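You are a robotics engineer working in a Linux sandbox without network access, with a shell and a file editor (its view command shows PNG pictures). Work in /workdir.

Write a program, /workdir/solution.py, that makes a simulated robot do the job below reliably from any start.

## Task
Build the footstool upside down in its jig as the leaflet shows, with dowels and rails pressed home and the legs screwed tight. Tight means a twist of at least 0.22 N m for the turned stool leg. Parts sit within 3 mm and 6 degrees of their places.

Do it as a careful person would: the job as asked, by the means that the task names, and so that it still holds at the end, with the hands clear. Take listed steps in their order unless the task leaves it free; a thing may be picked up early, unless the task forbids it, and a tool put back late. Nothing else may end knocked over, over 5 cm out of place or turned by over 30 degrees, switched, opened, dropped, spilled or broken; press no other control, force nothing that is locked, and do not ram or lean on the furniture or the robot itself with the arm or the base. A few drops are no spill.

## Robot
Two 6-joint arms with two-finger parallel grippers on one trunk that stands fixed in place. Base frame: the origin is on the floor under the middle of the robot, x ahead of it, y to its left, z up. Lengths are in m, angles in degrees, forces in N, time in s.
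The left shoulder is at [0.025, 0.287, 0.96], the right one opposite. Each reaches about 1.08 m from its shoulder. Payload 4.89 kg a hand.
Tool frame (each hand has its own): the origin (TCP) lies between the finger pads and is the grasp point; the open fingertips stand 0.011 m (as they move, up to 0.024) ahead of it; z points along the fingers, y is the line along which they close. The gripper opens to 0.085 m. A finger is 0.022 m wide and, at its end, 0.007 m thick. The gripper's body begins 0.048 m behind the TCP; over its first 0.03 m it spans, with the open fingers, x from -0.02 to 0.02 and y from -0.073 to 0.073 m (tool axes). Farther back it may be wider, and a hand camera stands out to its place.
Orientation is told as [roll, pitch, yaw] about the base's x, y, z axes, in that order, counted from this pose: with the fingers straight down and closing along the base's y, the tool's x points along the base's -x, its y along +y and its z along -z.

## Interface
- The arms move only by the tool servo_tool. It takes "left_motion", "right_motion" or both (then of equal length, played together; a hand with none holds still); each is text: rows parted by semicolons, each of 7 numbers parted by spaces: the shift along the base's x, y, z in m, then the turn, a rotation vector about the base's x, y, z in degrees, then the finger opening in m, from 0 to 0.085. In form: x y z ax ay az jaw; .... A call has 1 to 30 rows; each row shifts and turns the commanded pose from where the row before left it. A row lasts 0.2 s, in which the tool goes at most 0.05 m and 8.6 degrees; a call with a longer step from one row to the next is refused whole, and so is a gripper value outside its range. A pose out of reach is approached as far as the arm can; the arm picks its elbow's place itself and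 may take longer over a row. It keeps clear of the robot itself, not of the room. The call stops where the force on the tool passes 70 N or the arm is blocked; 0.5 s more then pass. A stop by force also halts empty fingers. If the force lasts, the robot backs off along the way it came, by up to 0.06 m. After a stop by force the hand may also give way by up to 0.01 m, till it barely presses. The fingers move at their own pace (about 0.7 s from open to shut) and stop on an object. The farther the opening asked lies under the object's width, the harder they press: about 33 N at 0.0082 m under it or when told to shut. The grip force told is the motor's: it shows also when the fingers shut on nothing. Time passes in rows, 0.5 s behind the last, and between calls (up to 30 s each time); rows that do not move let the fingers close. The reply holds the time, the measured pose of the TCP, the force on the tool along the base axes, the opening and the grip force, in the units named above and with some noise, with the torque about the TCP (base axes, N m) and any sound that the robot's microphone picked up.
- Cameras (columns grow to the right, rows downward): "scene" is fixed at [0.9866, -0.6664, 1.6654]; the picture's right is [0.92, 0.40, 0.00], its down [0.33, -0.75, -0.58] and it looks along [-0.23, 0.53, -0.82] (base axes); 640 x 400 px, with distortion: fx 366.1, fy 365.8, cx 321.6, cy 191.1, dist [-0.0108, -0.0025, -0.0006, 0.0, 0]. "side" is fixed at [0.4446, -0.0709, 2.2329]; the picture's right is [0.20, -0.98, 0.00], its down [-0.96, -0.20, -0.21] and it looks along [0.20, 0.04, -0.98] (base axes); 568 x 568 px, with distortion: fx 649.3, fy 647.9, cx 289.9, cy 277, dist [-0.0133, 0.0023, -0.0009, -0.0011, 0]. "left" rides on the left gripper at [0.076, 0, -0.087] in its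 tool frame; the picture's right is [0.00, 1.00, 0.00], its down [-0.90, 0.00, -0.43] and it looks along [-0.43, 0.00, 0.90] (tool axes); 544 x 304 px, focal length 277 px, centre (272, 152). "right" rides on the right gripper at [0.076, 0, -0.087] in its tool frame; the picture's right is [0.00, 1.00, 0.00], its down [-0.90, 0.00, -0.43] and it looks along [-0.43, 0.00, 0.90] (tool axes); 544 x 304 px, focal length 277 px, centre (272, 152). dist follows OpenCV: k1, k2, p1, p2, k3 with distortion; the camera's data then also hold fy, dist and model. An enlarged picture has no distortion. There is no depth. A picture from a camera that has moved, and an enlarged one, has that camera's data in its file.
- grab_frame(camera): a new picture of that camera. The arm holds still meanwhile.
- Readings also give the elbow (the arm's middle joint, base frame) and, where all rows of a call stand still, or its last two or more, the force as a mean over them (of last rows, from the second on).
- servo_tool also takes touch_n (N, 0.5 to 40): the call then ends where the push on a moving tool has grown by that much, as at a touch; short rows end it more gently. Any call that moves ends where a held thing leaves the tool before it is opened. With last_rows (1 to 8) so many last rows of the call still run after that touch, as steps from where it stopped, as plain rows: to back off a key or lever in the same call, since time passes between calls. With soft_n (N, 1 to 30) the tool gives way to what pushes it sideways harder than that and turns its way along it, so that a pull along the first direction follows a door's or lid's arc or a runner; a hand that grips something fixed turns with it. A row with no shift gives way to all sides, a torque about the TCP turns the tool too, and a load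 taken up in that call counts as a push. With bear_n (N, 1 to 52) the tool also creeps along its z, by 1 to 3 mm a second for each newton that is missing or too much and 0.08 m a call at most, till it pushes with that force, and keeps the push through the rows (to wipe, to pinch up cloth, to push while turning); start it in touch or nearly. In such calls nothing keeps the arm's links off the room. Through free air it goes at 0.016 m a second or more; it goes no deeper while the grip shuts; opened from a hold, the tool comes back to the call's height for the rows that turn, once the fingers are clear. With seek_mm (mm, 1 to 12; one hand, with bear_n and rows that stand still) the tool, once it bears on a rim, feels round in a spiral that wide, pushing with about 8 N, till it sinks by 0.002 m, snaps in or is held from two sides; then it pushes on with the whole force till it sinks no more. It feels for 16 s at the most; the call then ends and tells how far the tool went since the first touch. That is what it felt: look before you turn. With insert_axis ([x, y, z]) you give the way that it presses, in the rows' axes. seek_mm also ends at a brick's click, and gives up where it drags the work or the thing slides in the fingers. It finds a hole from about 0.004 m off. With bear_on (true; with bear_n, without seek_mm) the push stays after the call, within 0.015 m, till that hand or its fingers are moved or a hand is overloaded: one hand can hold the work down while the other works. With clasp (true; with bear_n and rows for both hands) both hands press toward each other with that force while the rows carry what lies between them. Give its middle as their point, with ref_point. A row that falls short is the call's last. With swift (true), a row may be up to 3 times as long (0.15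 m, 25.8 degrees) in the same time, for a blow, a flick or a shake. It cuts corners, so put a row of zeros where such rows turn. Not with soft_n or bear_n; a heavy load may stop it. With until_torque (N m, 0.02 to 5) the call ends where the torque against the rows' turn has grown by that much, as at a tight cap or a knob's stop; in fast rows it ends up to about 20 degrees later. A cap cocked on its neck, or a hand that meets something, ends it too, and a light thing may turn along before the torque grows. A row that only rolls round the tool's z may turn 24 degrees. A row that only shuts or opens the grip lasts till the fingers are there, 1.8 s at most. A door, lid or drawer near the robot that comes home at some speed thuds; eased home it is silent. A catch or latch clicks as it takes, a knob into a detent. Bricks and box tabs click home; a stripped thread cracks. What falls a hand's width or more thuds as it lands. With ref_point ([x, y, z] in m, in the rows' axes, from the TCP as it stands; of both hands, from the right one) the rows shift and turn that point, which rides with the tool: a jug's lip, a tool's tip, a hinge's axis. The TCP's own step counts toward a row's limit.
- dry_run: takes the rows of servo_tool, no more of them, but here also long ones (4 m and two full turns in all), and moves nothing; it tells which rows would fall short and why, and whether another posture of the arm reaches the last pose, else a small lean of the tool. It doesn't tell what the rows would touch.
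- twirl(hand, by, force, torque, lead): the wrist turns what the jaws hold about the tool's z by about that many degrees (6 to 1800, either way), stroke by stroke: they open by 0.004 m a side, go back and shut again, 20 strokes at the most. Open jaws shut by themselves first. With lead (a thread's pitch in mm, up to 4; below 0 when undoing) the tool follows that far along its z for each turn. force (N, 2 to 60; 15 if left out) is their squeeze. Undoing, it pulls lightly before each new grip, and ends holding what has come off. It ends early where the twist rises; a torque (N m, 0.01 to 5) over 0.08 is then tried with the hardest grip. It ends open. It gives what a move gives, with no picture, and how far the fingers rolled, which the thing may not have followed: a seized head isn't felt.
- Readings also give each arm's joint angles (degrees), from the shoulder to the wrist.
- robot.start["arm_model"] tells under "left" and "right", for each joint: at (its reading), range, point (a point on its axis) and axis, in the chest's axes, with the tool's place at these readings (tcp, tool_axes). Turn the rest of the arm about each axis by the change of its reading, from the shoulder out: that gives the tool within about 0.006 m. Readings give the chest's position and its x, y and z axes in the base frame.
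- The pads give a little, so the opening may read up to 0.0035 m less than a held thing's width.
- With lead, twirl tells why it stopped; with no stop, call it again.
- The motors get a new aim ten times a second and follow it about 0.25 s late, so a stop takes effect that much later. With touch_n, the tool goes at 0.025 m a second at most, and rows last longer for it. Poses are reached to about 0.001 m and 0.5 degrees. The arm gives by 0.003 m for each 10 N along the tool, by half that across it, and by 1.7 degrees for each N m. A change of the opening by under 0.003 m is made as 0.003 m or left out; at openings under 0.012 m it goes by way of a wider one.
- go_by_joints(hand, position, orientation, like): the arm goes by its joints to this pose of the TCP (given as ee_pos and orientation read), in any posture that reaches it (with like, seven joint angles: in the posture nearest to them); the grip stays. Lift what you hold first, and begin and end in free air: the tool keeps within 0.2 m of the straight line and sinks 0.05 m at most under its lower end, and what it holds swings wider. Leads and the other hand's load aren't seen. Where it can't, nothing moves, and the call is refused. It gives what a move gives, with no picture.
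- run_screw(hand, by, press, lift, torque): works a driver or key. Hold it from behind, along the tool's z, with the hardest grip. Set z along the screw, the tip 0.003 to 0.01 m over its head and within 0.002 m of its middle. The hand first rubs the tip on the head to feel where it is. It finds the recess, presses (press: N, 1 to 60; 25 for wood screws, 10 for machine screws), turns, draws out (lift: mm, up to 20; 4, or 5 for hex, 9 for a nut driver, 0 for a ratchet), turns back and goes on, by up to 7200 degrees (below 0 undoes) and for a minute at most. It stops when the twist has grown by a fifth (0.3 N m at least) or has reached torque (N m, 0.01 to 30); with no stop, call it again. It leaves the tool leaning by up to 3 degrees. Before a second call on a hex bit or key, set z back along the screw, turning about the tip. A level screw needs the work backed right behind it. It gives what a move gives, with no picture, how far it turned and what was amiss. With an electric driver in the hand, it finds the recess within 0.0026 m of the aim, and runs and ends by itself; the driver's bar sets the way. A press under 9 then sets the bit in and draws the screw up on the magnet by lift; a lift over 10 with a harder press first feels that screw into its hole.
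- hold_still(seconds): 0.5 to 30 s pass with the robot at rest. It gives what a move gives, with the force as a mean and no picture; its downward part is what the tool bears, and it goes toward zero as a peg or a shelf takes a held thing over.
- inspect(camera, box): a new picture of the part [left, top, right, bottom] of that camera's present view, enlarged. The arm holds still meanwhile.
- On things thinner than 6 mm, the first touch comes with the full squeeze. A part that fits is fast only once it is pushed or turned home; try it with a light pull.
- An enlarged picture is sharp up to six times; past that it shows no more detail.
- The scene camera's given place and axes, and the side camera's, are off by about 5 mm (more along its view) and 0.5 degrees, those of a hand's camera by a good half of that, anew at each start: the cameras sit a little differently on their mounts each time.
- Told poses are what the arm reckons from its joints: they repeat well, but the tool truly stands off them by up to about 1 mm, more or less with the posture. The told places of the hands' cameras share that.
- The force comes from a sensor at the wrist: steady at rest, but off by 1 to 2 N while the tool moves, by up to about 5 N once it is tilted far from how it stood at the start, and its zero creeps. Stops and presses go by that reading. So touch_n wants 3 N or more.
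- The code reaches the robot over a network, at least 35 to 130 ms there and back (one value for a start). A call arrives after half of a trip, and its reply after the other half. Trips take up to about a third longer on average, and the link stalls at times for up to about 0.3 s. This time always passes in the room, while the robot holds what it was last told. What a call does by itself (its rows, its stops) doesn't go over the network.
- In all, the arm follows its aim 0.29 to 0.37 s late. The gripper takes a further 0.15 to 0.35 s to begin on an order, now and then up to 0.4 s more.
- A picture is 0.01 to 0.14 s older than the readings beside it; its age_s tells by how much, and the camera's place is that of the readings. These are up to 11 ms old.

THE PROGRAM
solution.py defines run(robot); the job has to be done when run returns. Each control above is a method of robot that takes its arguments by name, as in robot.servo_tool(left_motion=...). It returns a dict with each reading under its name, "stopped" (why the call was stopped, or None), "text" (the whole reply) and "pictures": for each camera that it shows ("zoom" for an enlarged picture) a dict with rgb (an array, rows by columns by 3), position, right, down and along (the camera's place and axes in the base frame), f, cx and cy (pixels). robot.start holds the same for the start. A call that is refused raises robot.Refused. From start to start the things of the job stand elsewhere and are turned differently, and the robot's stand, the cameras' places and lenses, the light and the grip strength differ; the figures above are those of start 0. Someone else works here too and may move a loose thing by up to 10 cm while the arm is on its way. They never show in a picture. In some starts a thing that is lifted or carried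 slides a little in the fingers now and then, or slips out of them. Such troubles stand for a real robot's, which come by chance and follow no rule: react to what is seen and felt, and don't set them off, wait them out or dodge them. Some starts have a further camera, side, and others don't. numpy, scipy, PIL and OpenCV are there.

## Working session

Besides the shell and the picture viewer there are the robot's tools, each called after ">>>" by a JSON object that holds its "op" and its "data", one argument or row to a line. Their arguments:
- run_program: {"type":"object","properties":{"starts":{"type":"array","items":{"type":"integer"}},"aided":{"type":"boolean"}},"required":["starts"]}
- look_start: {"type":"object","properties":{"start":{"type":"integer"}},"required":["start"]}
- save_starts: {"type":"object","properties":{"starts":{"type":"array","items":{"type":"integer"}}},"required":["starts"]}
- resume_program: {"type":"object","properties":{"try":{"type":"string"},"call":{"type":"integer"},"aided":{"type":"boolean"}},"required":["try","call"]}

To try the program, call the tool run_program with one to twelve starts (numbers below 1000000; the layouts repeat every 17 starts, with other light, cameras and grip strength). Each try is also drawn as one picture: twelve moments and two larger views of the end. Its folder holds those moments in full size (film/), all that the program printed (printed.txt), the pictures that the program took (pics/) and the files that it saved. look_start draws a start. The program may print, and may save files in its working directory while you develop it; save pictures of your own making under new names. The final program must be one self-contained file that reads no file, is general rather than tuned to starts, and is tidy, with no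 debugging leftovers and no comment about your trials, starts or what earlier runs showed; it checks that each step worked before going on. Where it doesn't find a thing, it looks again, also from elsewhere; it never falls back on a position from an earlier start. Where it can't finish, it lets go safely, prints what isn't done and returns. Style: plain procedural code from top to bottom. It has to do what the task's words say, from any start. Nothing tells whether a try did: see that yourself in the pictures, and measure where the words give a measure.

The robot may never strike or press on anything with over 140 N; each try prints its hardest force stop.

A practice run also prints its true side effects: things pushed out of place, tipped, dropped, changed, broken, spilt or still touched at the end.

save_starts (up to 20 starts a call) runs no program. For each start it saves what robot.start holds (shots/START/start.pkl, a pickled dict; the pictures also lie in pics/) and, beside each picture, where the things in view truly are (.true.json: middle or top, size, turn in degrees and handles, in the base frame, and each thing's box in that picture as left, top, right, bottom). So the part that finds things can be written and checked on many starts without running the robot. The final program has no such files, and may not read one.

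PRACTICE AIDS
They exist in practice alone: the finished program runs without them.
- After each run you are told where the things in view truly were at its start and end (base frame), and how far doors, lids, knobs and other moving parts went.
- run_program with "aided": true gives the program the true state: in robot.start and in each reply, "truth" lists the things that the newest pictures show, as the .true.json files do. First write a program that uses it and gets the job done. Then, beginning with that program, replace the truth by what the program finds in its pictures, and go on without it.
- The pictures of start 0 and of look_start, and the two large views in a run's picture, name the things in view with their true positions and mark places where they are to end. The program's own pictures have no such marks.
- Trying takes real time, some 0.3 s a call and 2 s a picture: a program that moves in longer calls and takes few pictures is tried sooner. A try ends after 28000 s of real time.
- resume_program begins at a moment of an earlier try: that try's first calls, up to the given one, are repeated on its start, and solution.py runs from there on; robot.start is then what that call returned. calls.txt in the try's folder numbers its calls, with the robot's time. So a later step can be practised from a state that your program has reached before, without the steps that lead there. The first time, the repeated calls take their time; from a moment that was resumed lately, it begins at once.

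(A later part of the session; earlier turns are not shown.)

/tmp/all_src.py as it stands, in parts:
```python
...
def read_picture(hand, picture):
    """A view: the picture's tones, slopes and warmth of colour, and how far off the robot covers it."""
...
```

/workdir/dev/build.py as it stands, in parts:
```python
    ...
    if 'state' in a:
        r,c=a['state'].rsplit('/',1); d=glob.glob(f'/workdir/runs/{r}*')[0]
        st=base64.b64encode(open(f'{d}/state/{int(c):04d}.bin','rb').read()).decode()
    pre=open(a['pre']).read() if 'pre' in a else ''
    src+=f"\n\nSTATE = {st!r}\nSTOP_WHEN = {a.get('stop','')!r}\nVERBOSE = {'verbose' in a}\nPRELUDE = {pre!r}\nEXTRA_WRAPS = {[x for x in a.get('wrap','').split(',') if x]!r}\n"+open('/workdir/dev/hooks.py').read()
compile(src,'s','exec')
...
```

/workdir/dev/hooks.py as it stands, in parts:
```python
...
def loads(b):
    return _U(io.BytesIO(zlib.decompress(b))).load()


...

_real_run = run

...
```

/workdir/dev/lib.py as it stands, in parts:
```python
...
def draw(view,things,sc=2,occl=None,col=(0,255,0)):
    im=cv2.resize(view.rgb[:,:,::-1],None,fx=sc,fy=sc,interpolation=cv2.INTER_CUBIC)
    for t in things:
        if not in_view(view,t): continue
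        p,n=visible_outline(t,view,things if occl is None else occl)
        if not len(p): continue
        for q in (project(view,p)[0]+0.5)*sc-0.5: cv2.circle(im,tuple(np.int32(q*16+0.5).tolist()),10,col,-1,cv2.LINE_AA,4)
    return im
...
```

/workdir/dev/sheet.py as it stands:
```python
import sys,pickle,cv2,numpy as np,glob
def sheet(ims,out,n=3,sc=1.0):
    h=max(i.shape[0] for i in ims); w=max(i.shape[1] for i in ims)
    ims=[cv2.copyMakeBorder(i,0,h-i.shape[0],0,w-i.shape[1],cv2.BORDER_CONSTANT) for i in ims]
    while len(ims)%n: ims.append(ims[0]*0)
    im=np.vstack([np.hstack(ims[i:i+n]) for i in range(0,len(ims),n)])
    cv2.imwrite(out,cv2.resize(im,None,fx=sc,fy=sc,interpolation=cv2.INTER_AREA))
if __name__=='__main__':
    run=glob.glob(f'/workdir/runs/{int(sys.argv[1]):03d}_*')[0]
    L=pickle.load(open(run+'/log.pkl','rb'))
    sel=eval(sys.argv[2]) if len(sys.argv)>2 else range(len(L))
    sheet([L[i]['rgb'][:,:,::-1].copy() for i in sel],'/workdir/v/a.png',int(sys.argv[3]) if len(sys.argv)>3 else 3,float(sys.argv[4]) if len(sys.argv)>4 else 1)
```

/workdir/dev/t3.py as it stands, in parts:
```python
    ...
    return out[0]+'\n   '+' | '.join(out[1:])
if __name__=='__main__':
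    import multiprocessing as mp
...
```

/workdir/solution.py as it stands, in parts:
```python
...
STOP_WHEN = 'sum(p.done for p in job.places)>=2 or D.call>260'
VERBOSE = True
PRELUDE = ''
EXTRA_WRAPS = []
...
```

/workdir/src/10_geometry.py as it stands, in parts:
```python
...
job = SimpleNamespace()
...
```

```bash
cd /workdir; grep -v "~ servo_tool .* {} *  p" runs/015_start17/dbg.txt | cut -c1-260 | head -150
```

```text
[0 t=0 cpu=0] survey 
[0 t=0 cpu=0]   park right
[17 t=29 cpu=1]   park left
[42 t=72 cpu=11]   park right
[47 t=100 cpu=11]   park left
[54 t=119 cpu=12]   take_stock 24
[54 t=119 cpu=14] survey -> 
   long rail(830.3,389.6,757.6) z[-0. -0.  1.] truth(830.0,389.0,757.0) tilt 0 yaw -174.0
   long rail(808.8,327.8,757.6) z[-0. -0.  1.] truth(808.0,328.0,757.0) tilt 0 yaw -1.0
   short rail(849.0,275.0,757.6) z[-0. -0.  1.] truth(848.0,275.0,757.0) tilt 0 yaw -95.0
   short rail(767.3,219.6,757.6) z[-0.  0.  1.] truth(767.0,220.0,757.0) tilt 0 yaw -95.0
   leg(995.8,-190.1,815.6) z[-0.  0.  1.] 
   leg(639.9,-306.4,815.6) z[-0.  0.  1.] 
   leg(991.1,-423.2,815.6) z[-0.  0.  1.] 
   block(820.2,-302.2,756.1) z[-0.  0.  1.] truth(819.0,-302.0,756.0) tilt 0 yaw 3.0
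   block(696.6,-212.8,756.1) z[-0.  0.  1.] truth(696.0,-213.0,756.0) tilt 0 yaw -109.0
   block(826.8,-496.3,756.1) z[-0.  0.  1.] truth(826.0,-496.0,756.0) tilt 0 yaw 15.0
   block(826.3,-207.1,756.1) z[-0.  0.  1.] truth(825.0,-207.0,756.0) tilt 0 yaw -57.0
   dowel(687.9,-494.7,755.6) z[-0.  0.  1.] truth(687.0,-494.0,755.0) tilt 0 yaw -7.0
   dowel(735.6,-293.5,755.6) z[0. 0. 1.] truth(735.0,-293.0,755.0) tilt 0 yaw -112.0
   dowel(674.4,-410.3,755.6) z[ 0. -0.  1.] truth(674.0,-410.0,755.0) tilt 0 yaw 54.0
   dowel(981.5,-67.1,755.6) z[-0. -0.  1.] truth(981.0,-67.0,755.0) tilt 0 yaw 131.0
   dowel(643.7,-181.4,755.6) z[0. 0. 1.] truth(643.0,-181.0,755.0) tilt 0 yaw -101.0
   dowel(858.6,-346.5,755.6) z[0. 0. 1.] truth(858.0,-346.0,755.0) tilt 0 yaw 30.0
   dowel(647.7,-135.1,755.6) z[-0. -0.  1.] truth(647.0,-135.0,755.0) tilt 0 yaw -28.0
   dowel(967.9,-474.7,755.6) z[-0.  0.  1.] truth(967.0,-474.0,755.0) tilt 0 yaw -118.0
   leg(904.3,-392.8,833.6) z[-0. -0.  1.] 
   missing [] seat (790.9,0.0,758.6)
[54 t=119 cpu=14] === STEP {'dowel': 0, 'long rail': 0, 'short rail': 0, 'block': 0, 'leg': 0}
[54 t=119 cpu=15] pick left dowel(643.7,-181.4,755.6) z[0. 0. 1.] truth(643.0,-181.0,755.0) tilt 0 yaw -101.0 grip(cost 0.0 tilt 0 p(-0.0,0.0,26.3) lean 0) cost 2.1 goal (890.9,70.0,761.1)
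[54 t=119 cpu=15]   park right
[58 t=139 cpu=16]   fit -> dowel moved (0.5,-0.3,0.0) (-0.1,0.1,-0.0) score 0.63 firm 0.54 ev 56
[59 t=143 cpu=16]   ~ servo_tool left {'touch_n': 5}   p (644.2,-181.5,794.0) F (0.0,-0.2,0.3) M [ 0.04  0.01 -0.02] w (17.9)
[60 t=144 cpu=16]   ~ servo_tool left {'touch_n': 5}   p (644.3,-181.3,781.6) F (0.2,0.0,0.5) M [0.01 0.04 0.  ] w (17.9)
[62 t=148 cpu=16] pick -> width (9.9) grip (-0.2,0.3,26.1)
[62 t=148 cpu=16] set_in dowel (890.9,70.0,761.1)
[65 t=160 cpu=16]   post_watcher -> True (765.6,-147.3,875.3)
[67 t=160 cpu=16]   stool_views -> corr (-0.2,0.0,0.7) (-1.3,-2.5,1.0) seat (790.9,0.2,758.6) yaw 0.05
[67 t=160 cpu=16]   find_in_hand 
[67 t=160 cpu=16]     fit -> dowel moved (0.0,0.4,-0.6) (-0.2,0.3,0.0) score 0.61 firm 0.58 ev 36
[67 t=160 cpu=16]   find_in_hand -> dowel(891.1,70.6,788.9) z[ 0.004 -0.005  1.   ] truth(890.0,71.0,788.0) tilt 0 yaw -85.0 grip (0.1,0.2,25.9)
[71 t=162 cpu=16]   stool_views -> corr (-0.2,0.1,0.7) (-1.9,-3.1,1.3) seat (790.6,0.1,758.6) yaw 0.04
[71 t=162 cpu=16]   find_in_hand 
[71 t=162 cpu=16]     fit -> dowel moved (0.0,-0.3,-0.4) (-0.1,-0.6,0.0) score 0.61 firm 0.63 ev 35
[71 t=162 cpu=16]   find_in_hand -> dowel(890.6,69.8,778.3) z[-0.012 -0.002  1.   ] truth(890.0,70.0,777.0) tilt 0 yaw -85.0 grip (0.3,0.9,25.7)
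[73 t=168 cpu=16]   ~ servo_tool left {'touch_n': 7} STOP:stopped in row 14 (left hand): the force on the tool changed by as much as was asked; the commanded pose now lies on the row's line, as far along as the tool got  p (891.3,70.4,793.3) F (0.5,-0.6,0.6) M
[75 t=168 cpu=16]   stool_views -> corr (-0.2,0.0,0.6) (-1.2,-2.0,0.8) seat (790.6,0.1,758.6) yaw 0.00
[75 t=168 cpu=16]   height_in 
[75 t=168 cpu=16]     fit -> dowel moved (0.8,1.2,-3.7) (-0.8,0.4,-0.0) score 0.24 firm 0.20 ev 27
[75 t=168 cpu=16]     fit -> dowel moved (0.2,-0.1,1.2) (0.2,0.3,0.0) score 0.37 firm 0.55 ev 18
[75 t=168 cpu=16]     fit -> dowel moved (0.1,-0.3,-2.7) (0.3,-0.0,0.0) score 0.34 firm 0.53 ev 18
[75 t=168 cpu=16]   height_in -> None
[78 t=170 cpu=16]   stool_views -> corr (-0.1,0.0,0.4) (-1.5,-3.0,1.3) seat (791.0,0.2,758.6) yaw 0.06
[78 t=170 cpu=16]   find_in_hand 
[78 t=170 cpu=16]     fit -> dowel moved (0.0,-0.3,-0.5) (-0.1,-0.7,0.0) score 0.59 firm 0.52 ev 37
[78 t=170 cpu=16]     fit -> dowel moved (-0.2,-1.0,-1.4) (0.2,1.9,-0.0) score 0.32 firm 0.14 ev 50
[78 t=170 cpu=16]     fit -> dowel moved (2.2,2.7,-7.1) (1.6,1.1,0.0) score 0.49 firm 0.36 ev 53
[78 t=170 cpu=16]     fit -> dowel moved (1.4,-0.5,-0.8) (-3.3,-6.4,0.1) score 0.62 firm 0.63 ev 37
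[78 t=170 cpu=16]   find_in_hand -> dowel(891.2,70.0,783.1) z[-0.014 -0.006  1.   ] truth(890.0,70.0,782.0) tilt 0 yaw -85.0 grip (0.3,1.1,25.9)
[82 t=172 cpu=16]   stool_views -> corr (-0.1,0.0,0.5) (-1.8,-3.3,1.4) seat (790.8,0.1,758.6) yaw 0.05
[82 t=172 cpu=16]   find_in_hand 
[82 t=172 cpu=16]     fit -> dowel moved (0.0,-0.1,-0.4) (0.3,0.0,-0.0) score 0.58 firm 0.41 ev 37
[82 t=172 cpu=16]     fit -> dowel moved (0.3,-0.5,2.2) (1.3,3.9,-0.0) score 0.49 firm 0.51 ev 39
[82 t=172 cpu=16]     fit -> dowel moved (2.2,2.9,-7.1) (1.9,2.1,0.0) score 0.46 firm 0.27 ev 52
[82 t=172 cpu=16]     fit -> dowel moved (1.2,-0.7,-0.5) (-3.2,-5.9,0.2) score 0.61 firm 0.58 ev 35
[82 t=172 cpu=16]   find_in_hand -> dowel(890.7,69.8,779.4) z[ 0.002 -0.011  1.   ] truth(890.0,70.0,778.0) tilt 1 yaw -85.0 grip (0.2,1.6,25.8)
[84 t=178 cpu=16]   ~ servo_tool left {'touch_n': 7} STOP:stopped in row 15 (left hand): the force on the tool changed by as much as was asked; the commanded pose now lies on the row's line, as far along as the tool got  p (891.2,71.5,793.1) F (0.7,-0.4,0.8) M
[86 t=178 cpu=17]   stool_views -> corr (-0.1,0.1,0.5) (-1.4,-2.1,0.9) seat (790.5,0.4,758.6) yaw -0.03
[86 t=178 cpu=17]   height_in 
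[86 t=178 cpu=17]     fit -> dowel moved (0.2,0.0,4.3) (-0.0,0.2,-0.0) score 0.37 firm 0.50 ev 19
[86 t=178 cpu=17]     fit -> dowel moved (0.2,-0.1,0.6) (0.1,-0.0,-0.0) score 0.38 firm 0.58 ev 20
[86 t=178 cpu=17]     fit -> dowel moved (0.2,-0.0,-3.2) (-0.1,-0.2,0.0) score 0.37 firm 0.53 ev 20
[86 t=178 cpu=17]   height_in -> None
[89 t=180 cpu=17]   stool_views -> corr (-0.2,0.0,0.8) (-1.8,-3.2,1.4) seat (790.7,0.2,758.6) yaw 0.07
[89 t=180 cpu=17]   find_in_hand 
[89 t=180 cpu=17]     fit -> dowel moved (0.3,-0.1,-0.7) (-0.4,-1.0,0.0) score 0.60 firm 0.60 ev 38
[89 t=180 cpu=17]     fit -> dowel moved (-0.3,-1.5,-0.3) (-0.9,0.3,-0.0) score 0.41 firm 0.17 ev 54
[89 t=180 cpu=17]     fit -> dowel moved (0.2,-0.8,-5.1) (0.1,0.6,-0.0) score 0.41 firm 0.12 ev 36
[89 t=180 cpu=17]     fit -> dowel moved (1.4,-0.7,-0.8) (-3.8,-6.9,0.2) score 0.61 firm 0.65 ev 36
[89 t=180 cpu=17]   find_in_hand -> dowel(890.5,70.0,783.5) z[-0.02  -0.002  1.   ] truth(890.0,71.0,782.0) tilt 2 yaw -84.0 grip (0.3,2.0,25.6)
[93 t=183 cpu=17]   stool_views -> corr (-0.2,0.1,0.7) (-1.9,-3.4,1.6) seat (790.8,0.1,758.6) yaw 0.10
[93 t=183 cpu=17]   find_in_hand 
[93 t=183 cpu=17]     fit -> dowel moved (0.4,0.3,-1.0) (-0.3,0.0,0.0) score 0.61 firm 0.56 ev 38
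[93 t=183 cpu=17]   find_in_hand -> dowel(890.4,69.7,778.8) z[-0.004  0.006  1.   ] truth(890.0,70.0,778.0) tilt 3 yaw -84.0 grip (0.4,1.8,25.9)
[97 t=186 cpu=17]   stool_views -> corr (-0.2,-0.1,0.7) (-1.5,-2.5,0.9) seat (790.7,0.2,758.6) yaw 0.07
[97 t=186 cpu=17]   find_in_hand 
[97 t=186 cpu=17]     fit -> dowel moved (0.3,0.3,-0.9) (0.1,0.2,-0.0) score 0.56 firm 0.48 ev 38
[97 t=186 cpu=17]     fit -> dowel moved (-0.1,-0.4,-0.6) (0.0,0.9,-0.0) score 0.36 firm 0.15 ev 43
[97 t=186 cpu=17]     fit -> dowel moved (-0.3,-0.7,-5.3) (0.1,0.2,-0.0) score 0.51 firm 0.43 ev 37
[97 t=186 cpu=17]     fit -> dowel moved (1.6,0.0,-1.1) (-3.2,-5.9,0.4) score 0.45 firm 0.16 ev 50
[97 t=186 cpu=17]     fit -> dowel moved (-0.8,0.9,-0.9) (3.5,6.1,-0.3) score 0.56 firm 0.47 ev 38
[97 t=186 cpu=17]     fit -> dowel moved (-0.2,-0.3,-1.1) (0.2,1.0,-0.0) score 0.41 firm 0.33 ev 36
[97 t=186 cpu=17]     fit -> dowel moved (0.2,-2.6,0.3) (-3.3,-3.7,0.1) score 0.38 firm 0.21 ev 42
[97 t=186 cpu=17]     fit -> dowel moved (-1.2,0.2,-0.6) (3.5,7.0,-0.2) score 0.36 firm 0.15 ev 43
[97 t=186 cpu=17]     fit -> dowel moved (3.1,1.6,-6.6) (-0.3,-2.8,0.4) score 0.28 firm 0.09 ev 56
[97 t=186 cpu=17]     fit -> dowel moved (-0.7,1.6,-6.0) (3.4,5.2,-0.3) score 0.33 firm 0.07 ev 53
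[97 t=186 cpu=17]     fit -> dowel moved (1.9,-2.0,-0.7) (-6.7,-11.9,0.5) score 0.52 firm 0.34 ev 36
[97 t=186 cpu=17]     fit -> dowel moved (-1.9,1.7,-1.1) (6.6,11.7,-0.5) score 0.53 firm 0.42 ev 38
[97 t=186 cpu=17]     fit -> dowel moved (0.8,-1.1,-1.3) (-3.4,-4.8,0.2) score 0.40 firm 0.31 ev 36
[97 t=186 cpu=17]     fit -> dowel moved (-1.3,0.2,-0.9) (3.0,6.0,-0.2) score 0.39 firm 0.32 ev 35
[97 t=186 cpu=17]     fit -> dowel moved (1.9,-2.0,4.3) (-6.6,-11.6,0.5) score 0.55 firm 0.33 ev 36
[97 t=186 cpu=17]     fit -> dowel moved (-2.3,1.0,-0.9) (6.5,12.5,-0.3) score 0.38 firm 0.16 ev 44
[97 t=186 cpu=17]     fit -> dowel moved (-1.8,1.6,3.9) (1.1,1.6,-0.1) score 0.22 firm 0.04 ev 28
[97 t=186 cpu=17]     fit -> dowel moved (3.6,1.1,0.7) (3.8,4.0,0.3) score 0.06 firm 0.16 ev 36
[97 t=186 cpu=17]     fit -> dowel moved (2.3,-1.7,8.3) (-5.8,-11.3,0.4) score 0.51 firm 0.30 ev 35
[97 t=186 cpu=17]     fit -> dowel moved (-2.4,0.7,-1.3) (6.8,12.8,-0.6) score 0.40 firm 0.31 ev 36
[97 t=186 cpu=17]   find_in_hand -> dowel(890.5,70.9,777.5) z[ 0.    -0.012  1.   ] truth(890.0,71.0,777.0) tilt 2 yaw -85.0 grip (0.3,1.9,26.0)
[101 t=189 cpu=17]   stool_views -> corr (-0.2,0.1,0.8) (-2.0,-3.3,1.4) seat (790.6,0.2,758.6) yaw 0.09
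[101 t=189 cpu=17]   find_in_hand 
[101 t=189 cpu=17]     fit -> dowel moved (0.1,-0.3,-0.4) (-0.2,-0.2,0.0) score 0.58 firm 0.41 ev 38
[101 t=189 cpu=17]     fit -> dowel moved (-0.6,-1.7,-0.3) (-0.7,1.8,-0.1) score 0.47 firm 0.22 ev 59
[101 t=189 cpu=17]     fit -> dowel moved (2.2,2.7,-7.1) (1.7,1.3,0.1) score 0.42 firm 0.26 ev 52
[101 t=189 cpu=17]     fit -> dowel moved (1.0,-1.2,-0.4) (-3.4,-6.6,0.4) score 0.57 firm 0.35 ev 38
[101 t=189 cpu=17]     fit -> dowel moved (-1.1,0.2,-0.4) (3.3,5.5,-0.4) score 0.57 firm 0.34 ev 38
[101 t=189 cpu=17]     fit -> dowel moved (0.4,0.1,8.9) (-0.2,0.2,-0.0) score 0.55 firm 0.50 ev 41
[101 t=189 cpu=17]     fit -> dowel moved (1.2,-1.2,-1.0) (-3.0,-3.7,0.3) score 0.40 firm 0.20 ev 44
[101 t=189 cpu=17]     fit -> dowel moved (-0.9,0.3,-1.0) (3.5,7.1,-0.3) score 0.40 firm 0.19 ev 45
[101 t=189 cpu=17]     fit -> dowel moved (2.0,-2.4,-5.1) (0.6,1.8,-0.1) score 0.38 firm 0.10 ev 40
[101 t=189 cpu=17]     fit -> dowel moved (-1.0,-0.2,-5.2) (4.5,7.0,-0.5) score 0.47 firm 0.19 ev 39
[101 t=189 cpu=17]     fit -> dowel moved (2.3,-1.5,-0.9) (-7.2,-12.2,0.9) score 0.58 firm 0.42 ev 38
[101 t=189 cpu=17]     fit -> dowel moved (-2.1,1.0,-0.7) (6.5,11.5,-0.8) score 0.57 firm 0.39 ev 38
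[101 t=189 cpu=18]     fit -> dowel moved (1.6,-0.7,7.8) (-3.2,-4.4,0.3) score 0.53 firm 0.54 ev 40
[101 t=189 cpu=18]     fit -> dowel moved (-1.0,0.2,-1.0) (3.5,6.5,-0.4) score 0.45 firm 0.26 ev 38
[101 t=189 cpu=18]     fit -> dowel moved (2.5,-1.5,3.0) (-6.4,-11.0,0.8) score 0.53 firm 0.43 ev 41
[101 t=189 cpu=18]     fit -> dowel moved (-2.1,0.8,-1.1) (7.2,13.0,-0.7) score 0.40 firm 0.19 ev 45
[101 t=189 cpu=18]     fit -> dowel moved (3.4,-2.7,-5.3) (-0.8,-1.8,0.0) score 0.36 firm 0.22 ev 40
[101 t=189 cpu=18]     fit -> dowel moved (1.0,3.6,-1.1) (11.0,17.0,-1.3) score 0.24 firm 0.01 ev 47
[101 t=189 cpu=18]     fit -> dowel moved (2.9,-1.7,5.2) (-4.7,-6.4,0.5) score 0.37 firm 0.13 ev 42
[101 t=189 cpu=18]     fit -> dowel moved (-2.0,0.9,-1.1) (6.9,12.3,-0.8) score 0.45 firm 0.27 ev 40
[101 t=189 cpu=18]   find_in_hand -> dowel(891.0,69.6,776.8) z[ 0.027 -0.005  1.   ] truth(890.0,70.0,778.0) tilt 3 yaw -85.0 grip (-0.8,1.8,27.4)
[103 t=194 cpu=18]   ~ servo_tool left {'touch_n': 7} STOP:stopped in row 16 (left hand): the force on the tool changed by as much as was asked; the commanded pose now lies on the row's line, as far along as the tool got  p (891.1,72.3,794.1) F (0.3,-0.2,0.9) 
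[105 t=194 cpu=18]   stool_views -> corr (-0.2,0.1,0.6) (-1.3,-2.3,0.8) seat (790.6,0.4,758.6) yaw -0.04
[105 t=194 cpu=18]   height_in 
[105 t=194 cpu=18]     fit -> dowel moved (0.2,0.3,4.9) (-0.3,0.3,-0.0) score 0.39 firm 0.47 ev 22
[105 t=194 cpu=18]     fit -> dowel moved (0.2,0.4,0.8) (-0.4,0.2,-0.0) score 0.36 firm 0.37 ev 23
[105 t=194 cpu=18]     fit -> dowel moved (0.1,0.1,-2.8) (-0.2,-0.1,-0.0) score 0.39 firm 0.45 ev 22
[105 t=194 cpu=18]   height_in -> None
[108 t=196 cpu=18]   stool_views -> corr (-0.1,0.1,0.8) (-1.7,-3.2,1.3) seat (790.7,0.4,758.6) yaw 0.07
[108 t=196 cpu=18]   find_in_hand 
[108 t=196 cpu=18]     fit -> dowel moved (-0.6,-1.1,1.2) (-0.8,-1.4,0.1) score 0.61 firm 0.51 ev 37
[108 t=196 cpu=18]   find_in_hand -> dowel(890.0,69.5,785.1) z[-0.028  0.008  1.   ] truth(890.0,71.0,784.0) tilt 3 yaw -84.0 grip (0.2,3.2,25.4)
[112 t=199 cpu=18]   stool_views -> corr (-0.2,0.1,0.7) (-2.0,-3.3,1.4) seat (790.5,0.3,758.6) yaw 0.12
[112 t=199 cpu=18]   find_in_hand 
[112 t=199 cpu=18]     fit -> dowel moved (-0.1,-0.3,-0.4) (-0.4,-0.8,0.0) score 0.55 firm 0.38 ev 36
[112 t=199 cpu=18]     fit -> dowel moved (-0.0,-0.5,-1.1) (-0.5,1.6,-0.0) score 0.47 firm 0.19 ev 56
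[112 t=199 cpu=18]     fit -> dowel moved (-1.1,-2.4,-4.1) (-0.9,1.2,-0.1) score 0.46 firm 0.20 ev 49
[112 t=199 cpu=18]     fit -> dowel moved (1.0,-0.8,-0.5) (-3.6,-6.5,0.4) score 0.54 firm 0.40 ev 38
[112 t=199 cpu=18]     fit -> dowel moved (-1.0,0.5,-0.6) (3.2,5.4,-0.3) score 0.54 firm 0.46 ev 39
[112 t=199 cpu=18]     fit -> dowel moved (0.3,0.1,3.5) (-0.2,0.9,0.0) score 0.38 firm 0.17 ev 45
[112 t=199 cpu=18]     fit -> dowel moved (1.0,-1.1,-1.2) (-3.4,-3.4,0.3) score 0.44 firm 0.19 ev 51
```

```bash
cd /workdir; cat > dev/rec.py <<'E'
"""Offline access to records made by the hooks."""
from lib import *
import lib, json
STATE='';STOP_WHEN='';VERBOSE=False;PRELUDE='';EXTRA_WRAPS=[]
_h=open('/workdir/dev/hooks.py').read()
exec(_h[:_h.index('_real_run = run')],globals())
def rdir(r): return glob.glob(f'/workdir/runs/{r}')[0] if glob.glob(f'/workdir/runs/{r}') else glob.glob(f'/workdir/runs/{r}*')[0]
def load_rec(r,name):
    d=rdir(r); f=name if name.startswith('/') else glob.glob(f'{d}/rec/{name}*')[0]
    R=pickle.load(open(f,'rb')); s=loads(R['state']); s.pop('call'); vars(job).update(s); now=job.reading
    V=[]
    off=int(open(d+'/offset').read()) if os.path.exists(d+'/offset') else 0
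    for hand,call,reading,corr,pic in R['views']:
        p=[x for x in glob.glob(f'{d}/pics/{call+1-off:03d}_*.png') if 'zoom' in x or hand in x]
        pic=dict(pic,rgb=cv2.imread(p[0])[:,:,::-1].copy()); job.reading=reading
        v=read_picture(hand,pic); v.rgb=pic['rgb']; v.correction=corr; v.call=call; v.reading=reading; V.append(v)
    job.reading=now
    return V,R
def overlay(v,things,sc=2,mask=True,hi=None):
    im=draw(v,things,sc,job.things+[t for t in things if not any(t is x for x in job.things)] if hi is None else job.things)
    if mask:
        e=cv2.Canny(cv2.resize(np.uint8(v.seen)*255,None,fx=sc,fy=sc,interpolation=cv2.INTER_NEAREST),50,100); im[e>0]=(255,0,255)
    return im
if __name__=='__main__':
    ims=[]
    for name in sys.argv[2:]:
        V,R=load_rec(sys.argv[1],name)
        ims+=[overlay(v,job.things,1.5) for v in V]
    sheet(ims,'/workdir/v/a.png',2)
E
ls runs/015_start17/pics | sed -n 55,75p; ls runs/015_start17/rec | head; export OMP_NUM_THREADS=1 OPENBLAS_NUM_THREADS=1; cd dev; python rec.py 015_start17 0071_hand 0075_height
```

```text
068_right.json
068_right.png
074_left.json
074_left.png
084_left.json
084_left.png
085_zoom.json
085_zoom.png
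088_left.json
088_left.png
089_zoom.json
089_zoom.png
092_left.json
092_left.png
093_zoom.json
093_zoom.png
096_left.json
096_left.png
097_zoom.json
097_zoom.png
100_left.json
0054_stock.pkl
0067_hand.pkl
0071_hand.pkl
0075_height.pkl
0078_hand.pkl
0082_hand.pkl
0086_height.pkl
0089_hand.pkl
0093_hand.pkl
0097_hand.pklTraceback (most recent call last):
  File "/workdir/dev/rec.py", line 27, in <module>
    V,R=load_rec(sys.argv[1],name)
        ~~~~~~~~^^^^^^^^^^^^^^^^^^
  File "/workdir/dev/rec.py", line 15, in load_rec
    pic=dict(pic,rgb=cv2.imread(p[0])[:,:,::-1].copy()); job.reading=reading
                                ~^^^
IndexError: list index out of range
```

View /workdir/v/a.png

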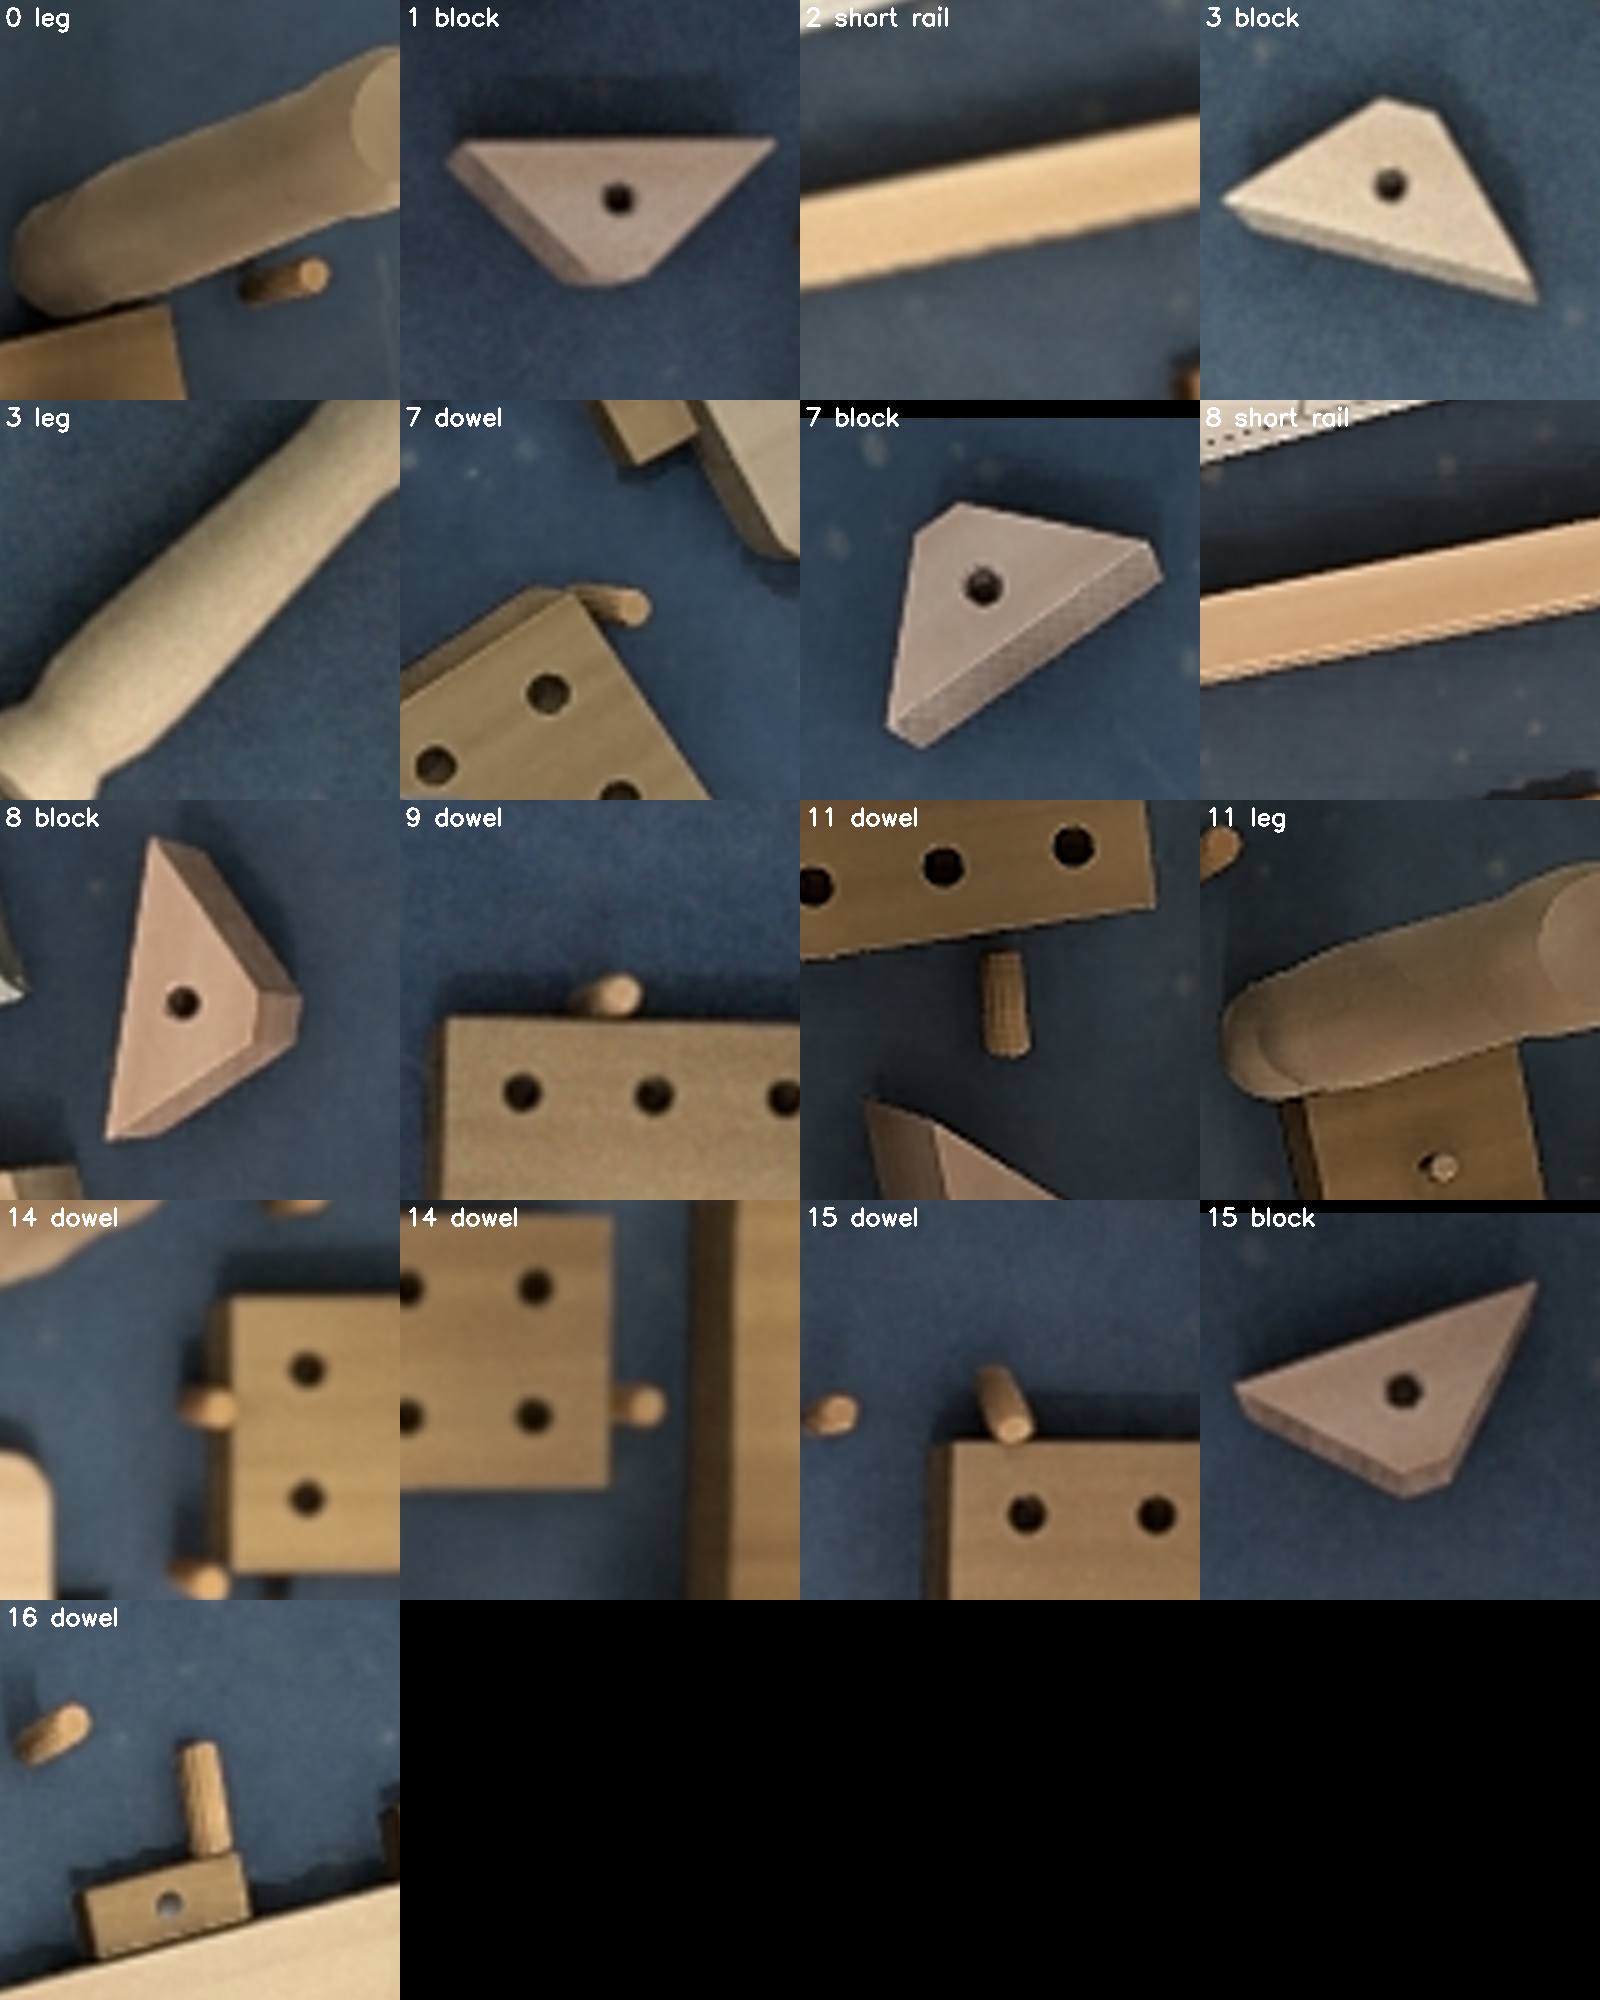

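```bash
cd /workdir; python - <<'E'
s=open('dev/rec.py').read()
s=s.replace("""    off=int(open(d+'/offset').read()) if os.path.exists(d+'/offset') else 0
""","""    files=sorted((x for x in glob.glob(f'{d}/pics/*.png') if not os.path.basename(x).startswith('000')),key=lambda x:int(os.path.basename(x).split('_')[0]))
    calls=[int(l.split()[0]) for l in open(d+'/calls.txt') if 'grab_frame' in l or 'inspect' in l]
    byc=dict(zip(calls[::-1],files[::-1]))
""").replace("""p=[x for x in glob.glob(f'{d}/pics/{call+1-off:03d}_*.png') if 'zoom' in x or hand in x]""","p=[byc[call]]")
open('dev/rec.py','w').write(s)
E
ls runs/015_start17/pics/*.png | wc -l; grep -c "grab_frame\|inspect" runs/015_start17/calls.txt; export OMP_NUM_THREADS=1 OPENBLAS_NUM_THREADS=1; cd dev; python rec.py 015_start17 0071_hand 0075_height
```

```text
125
121
```

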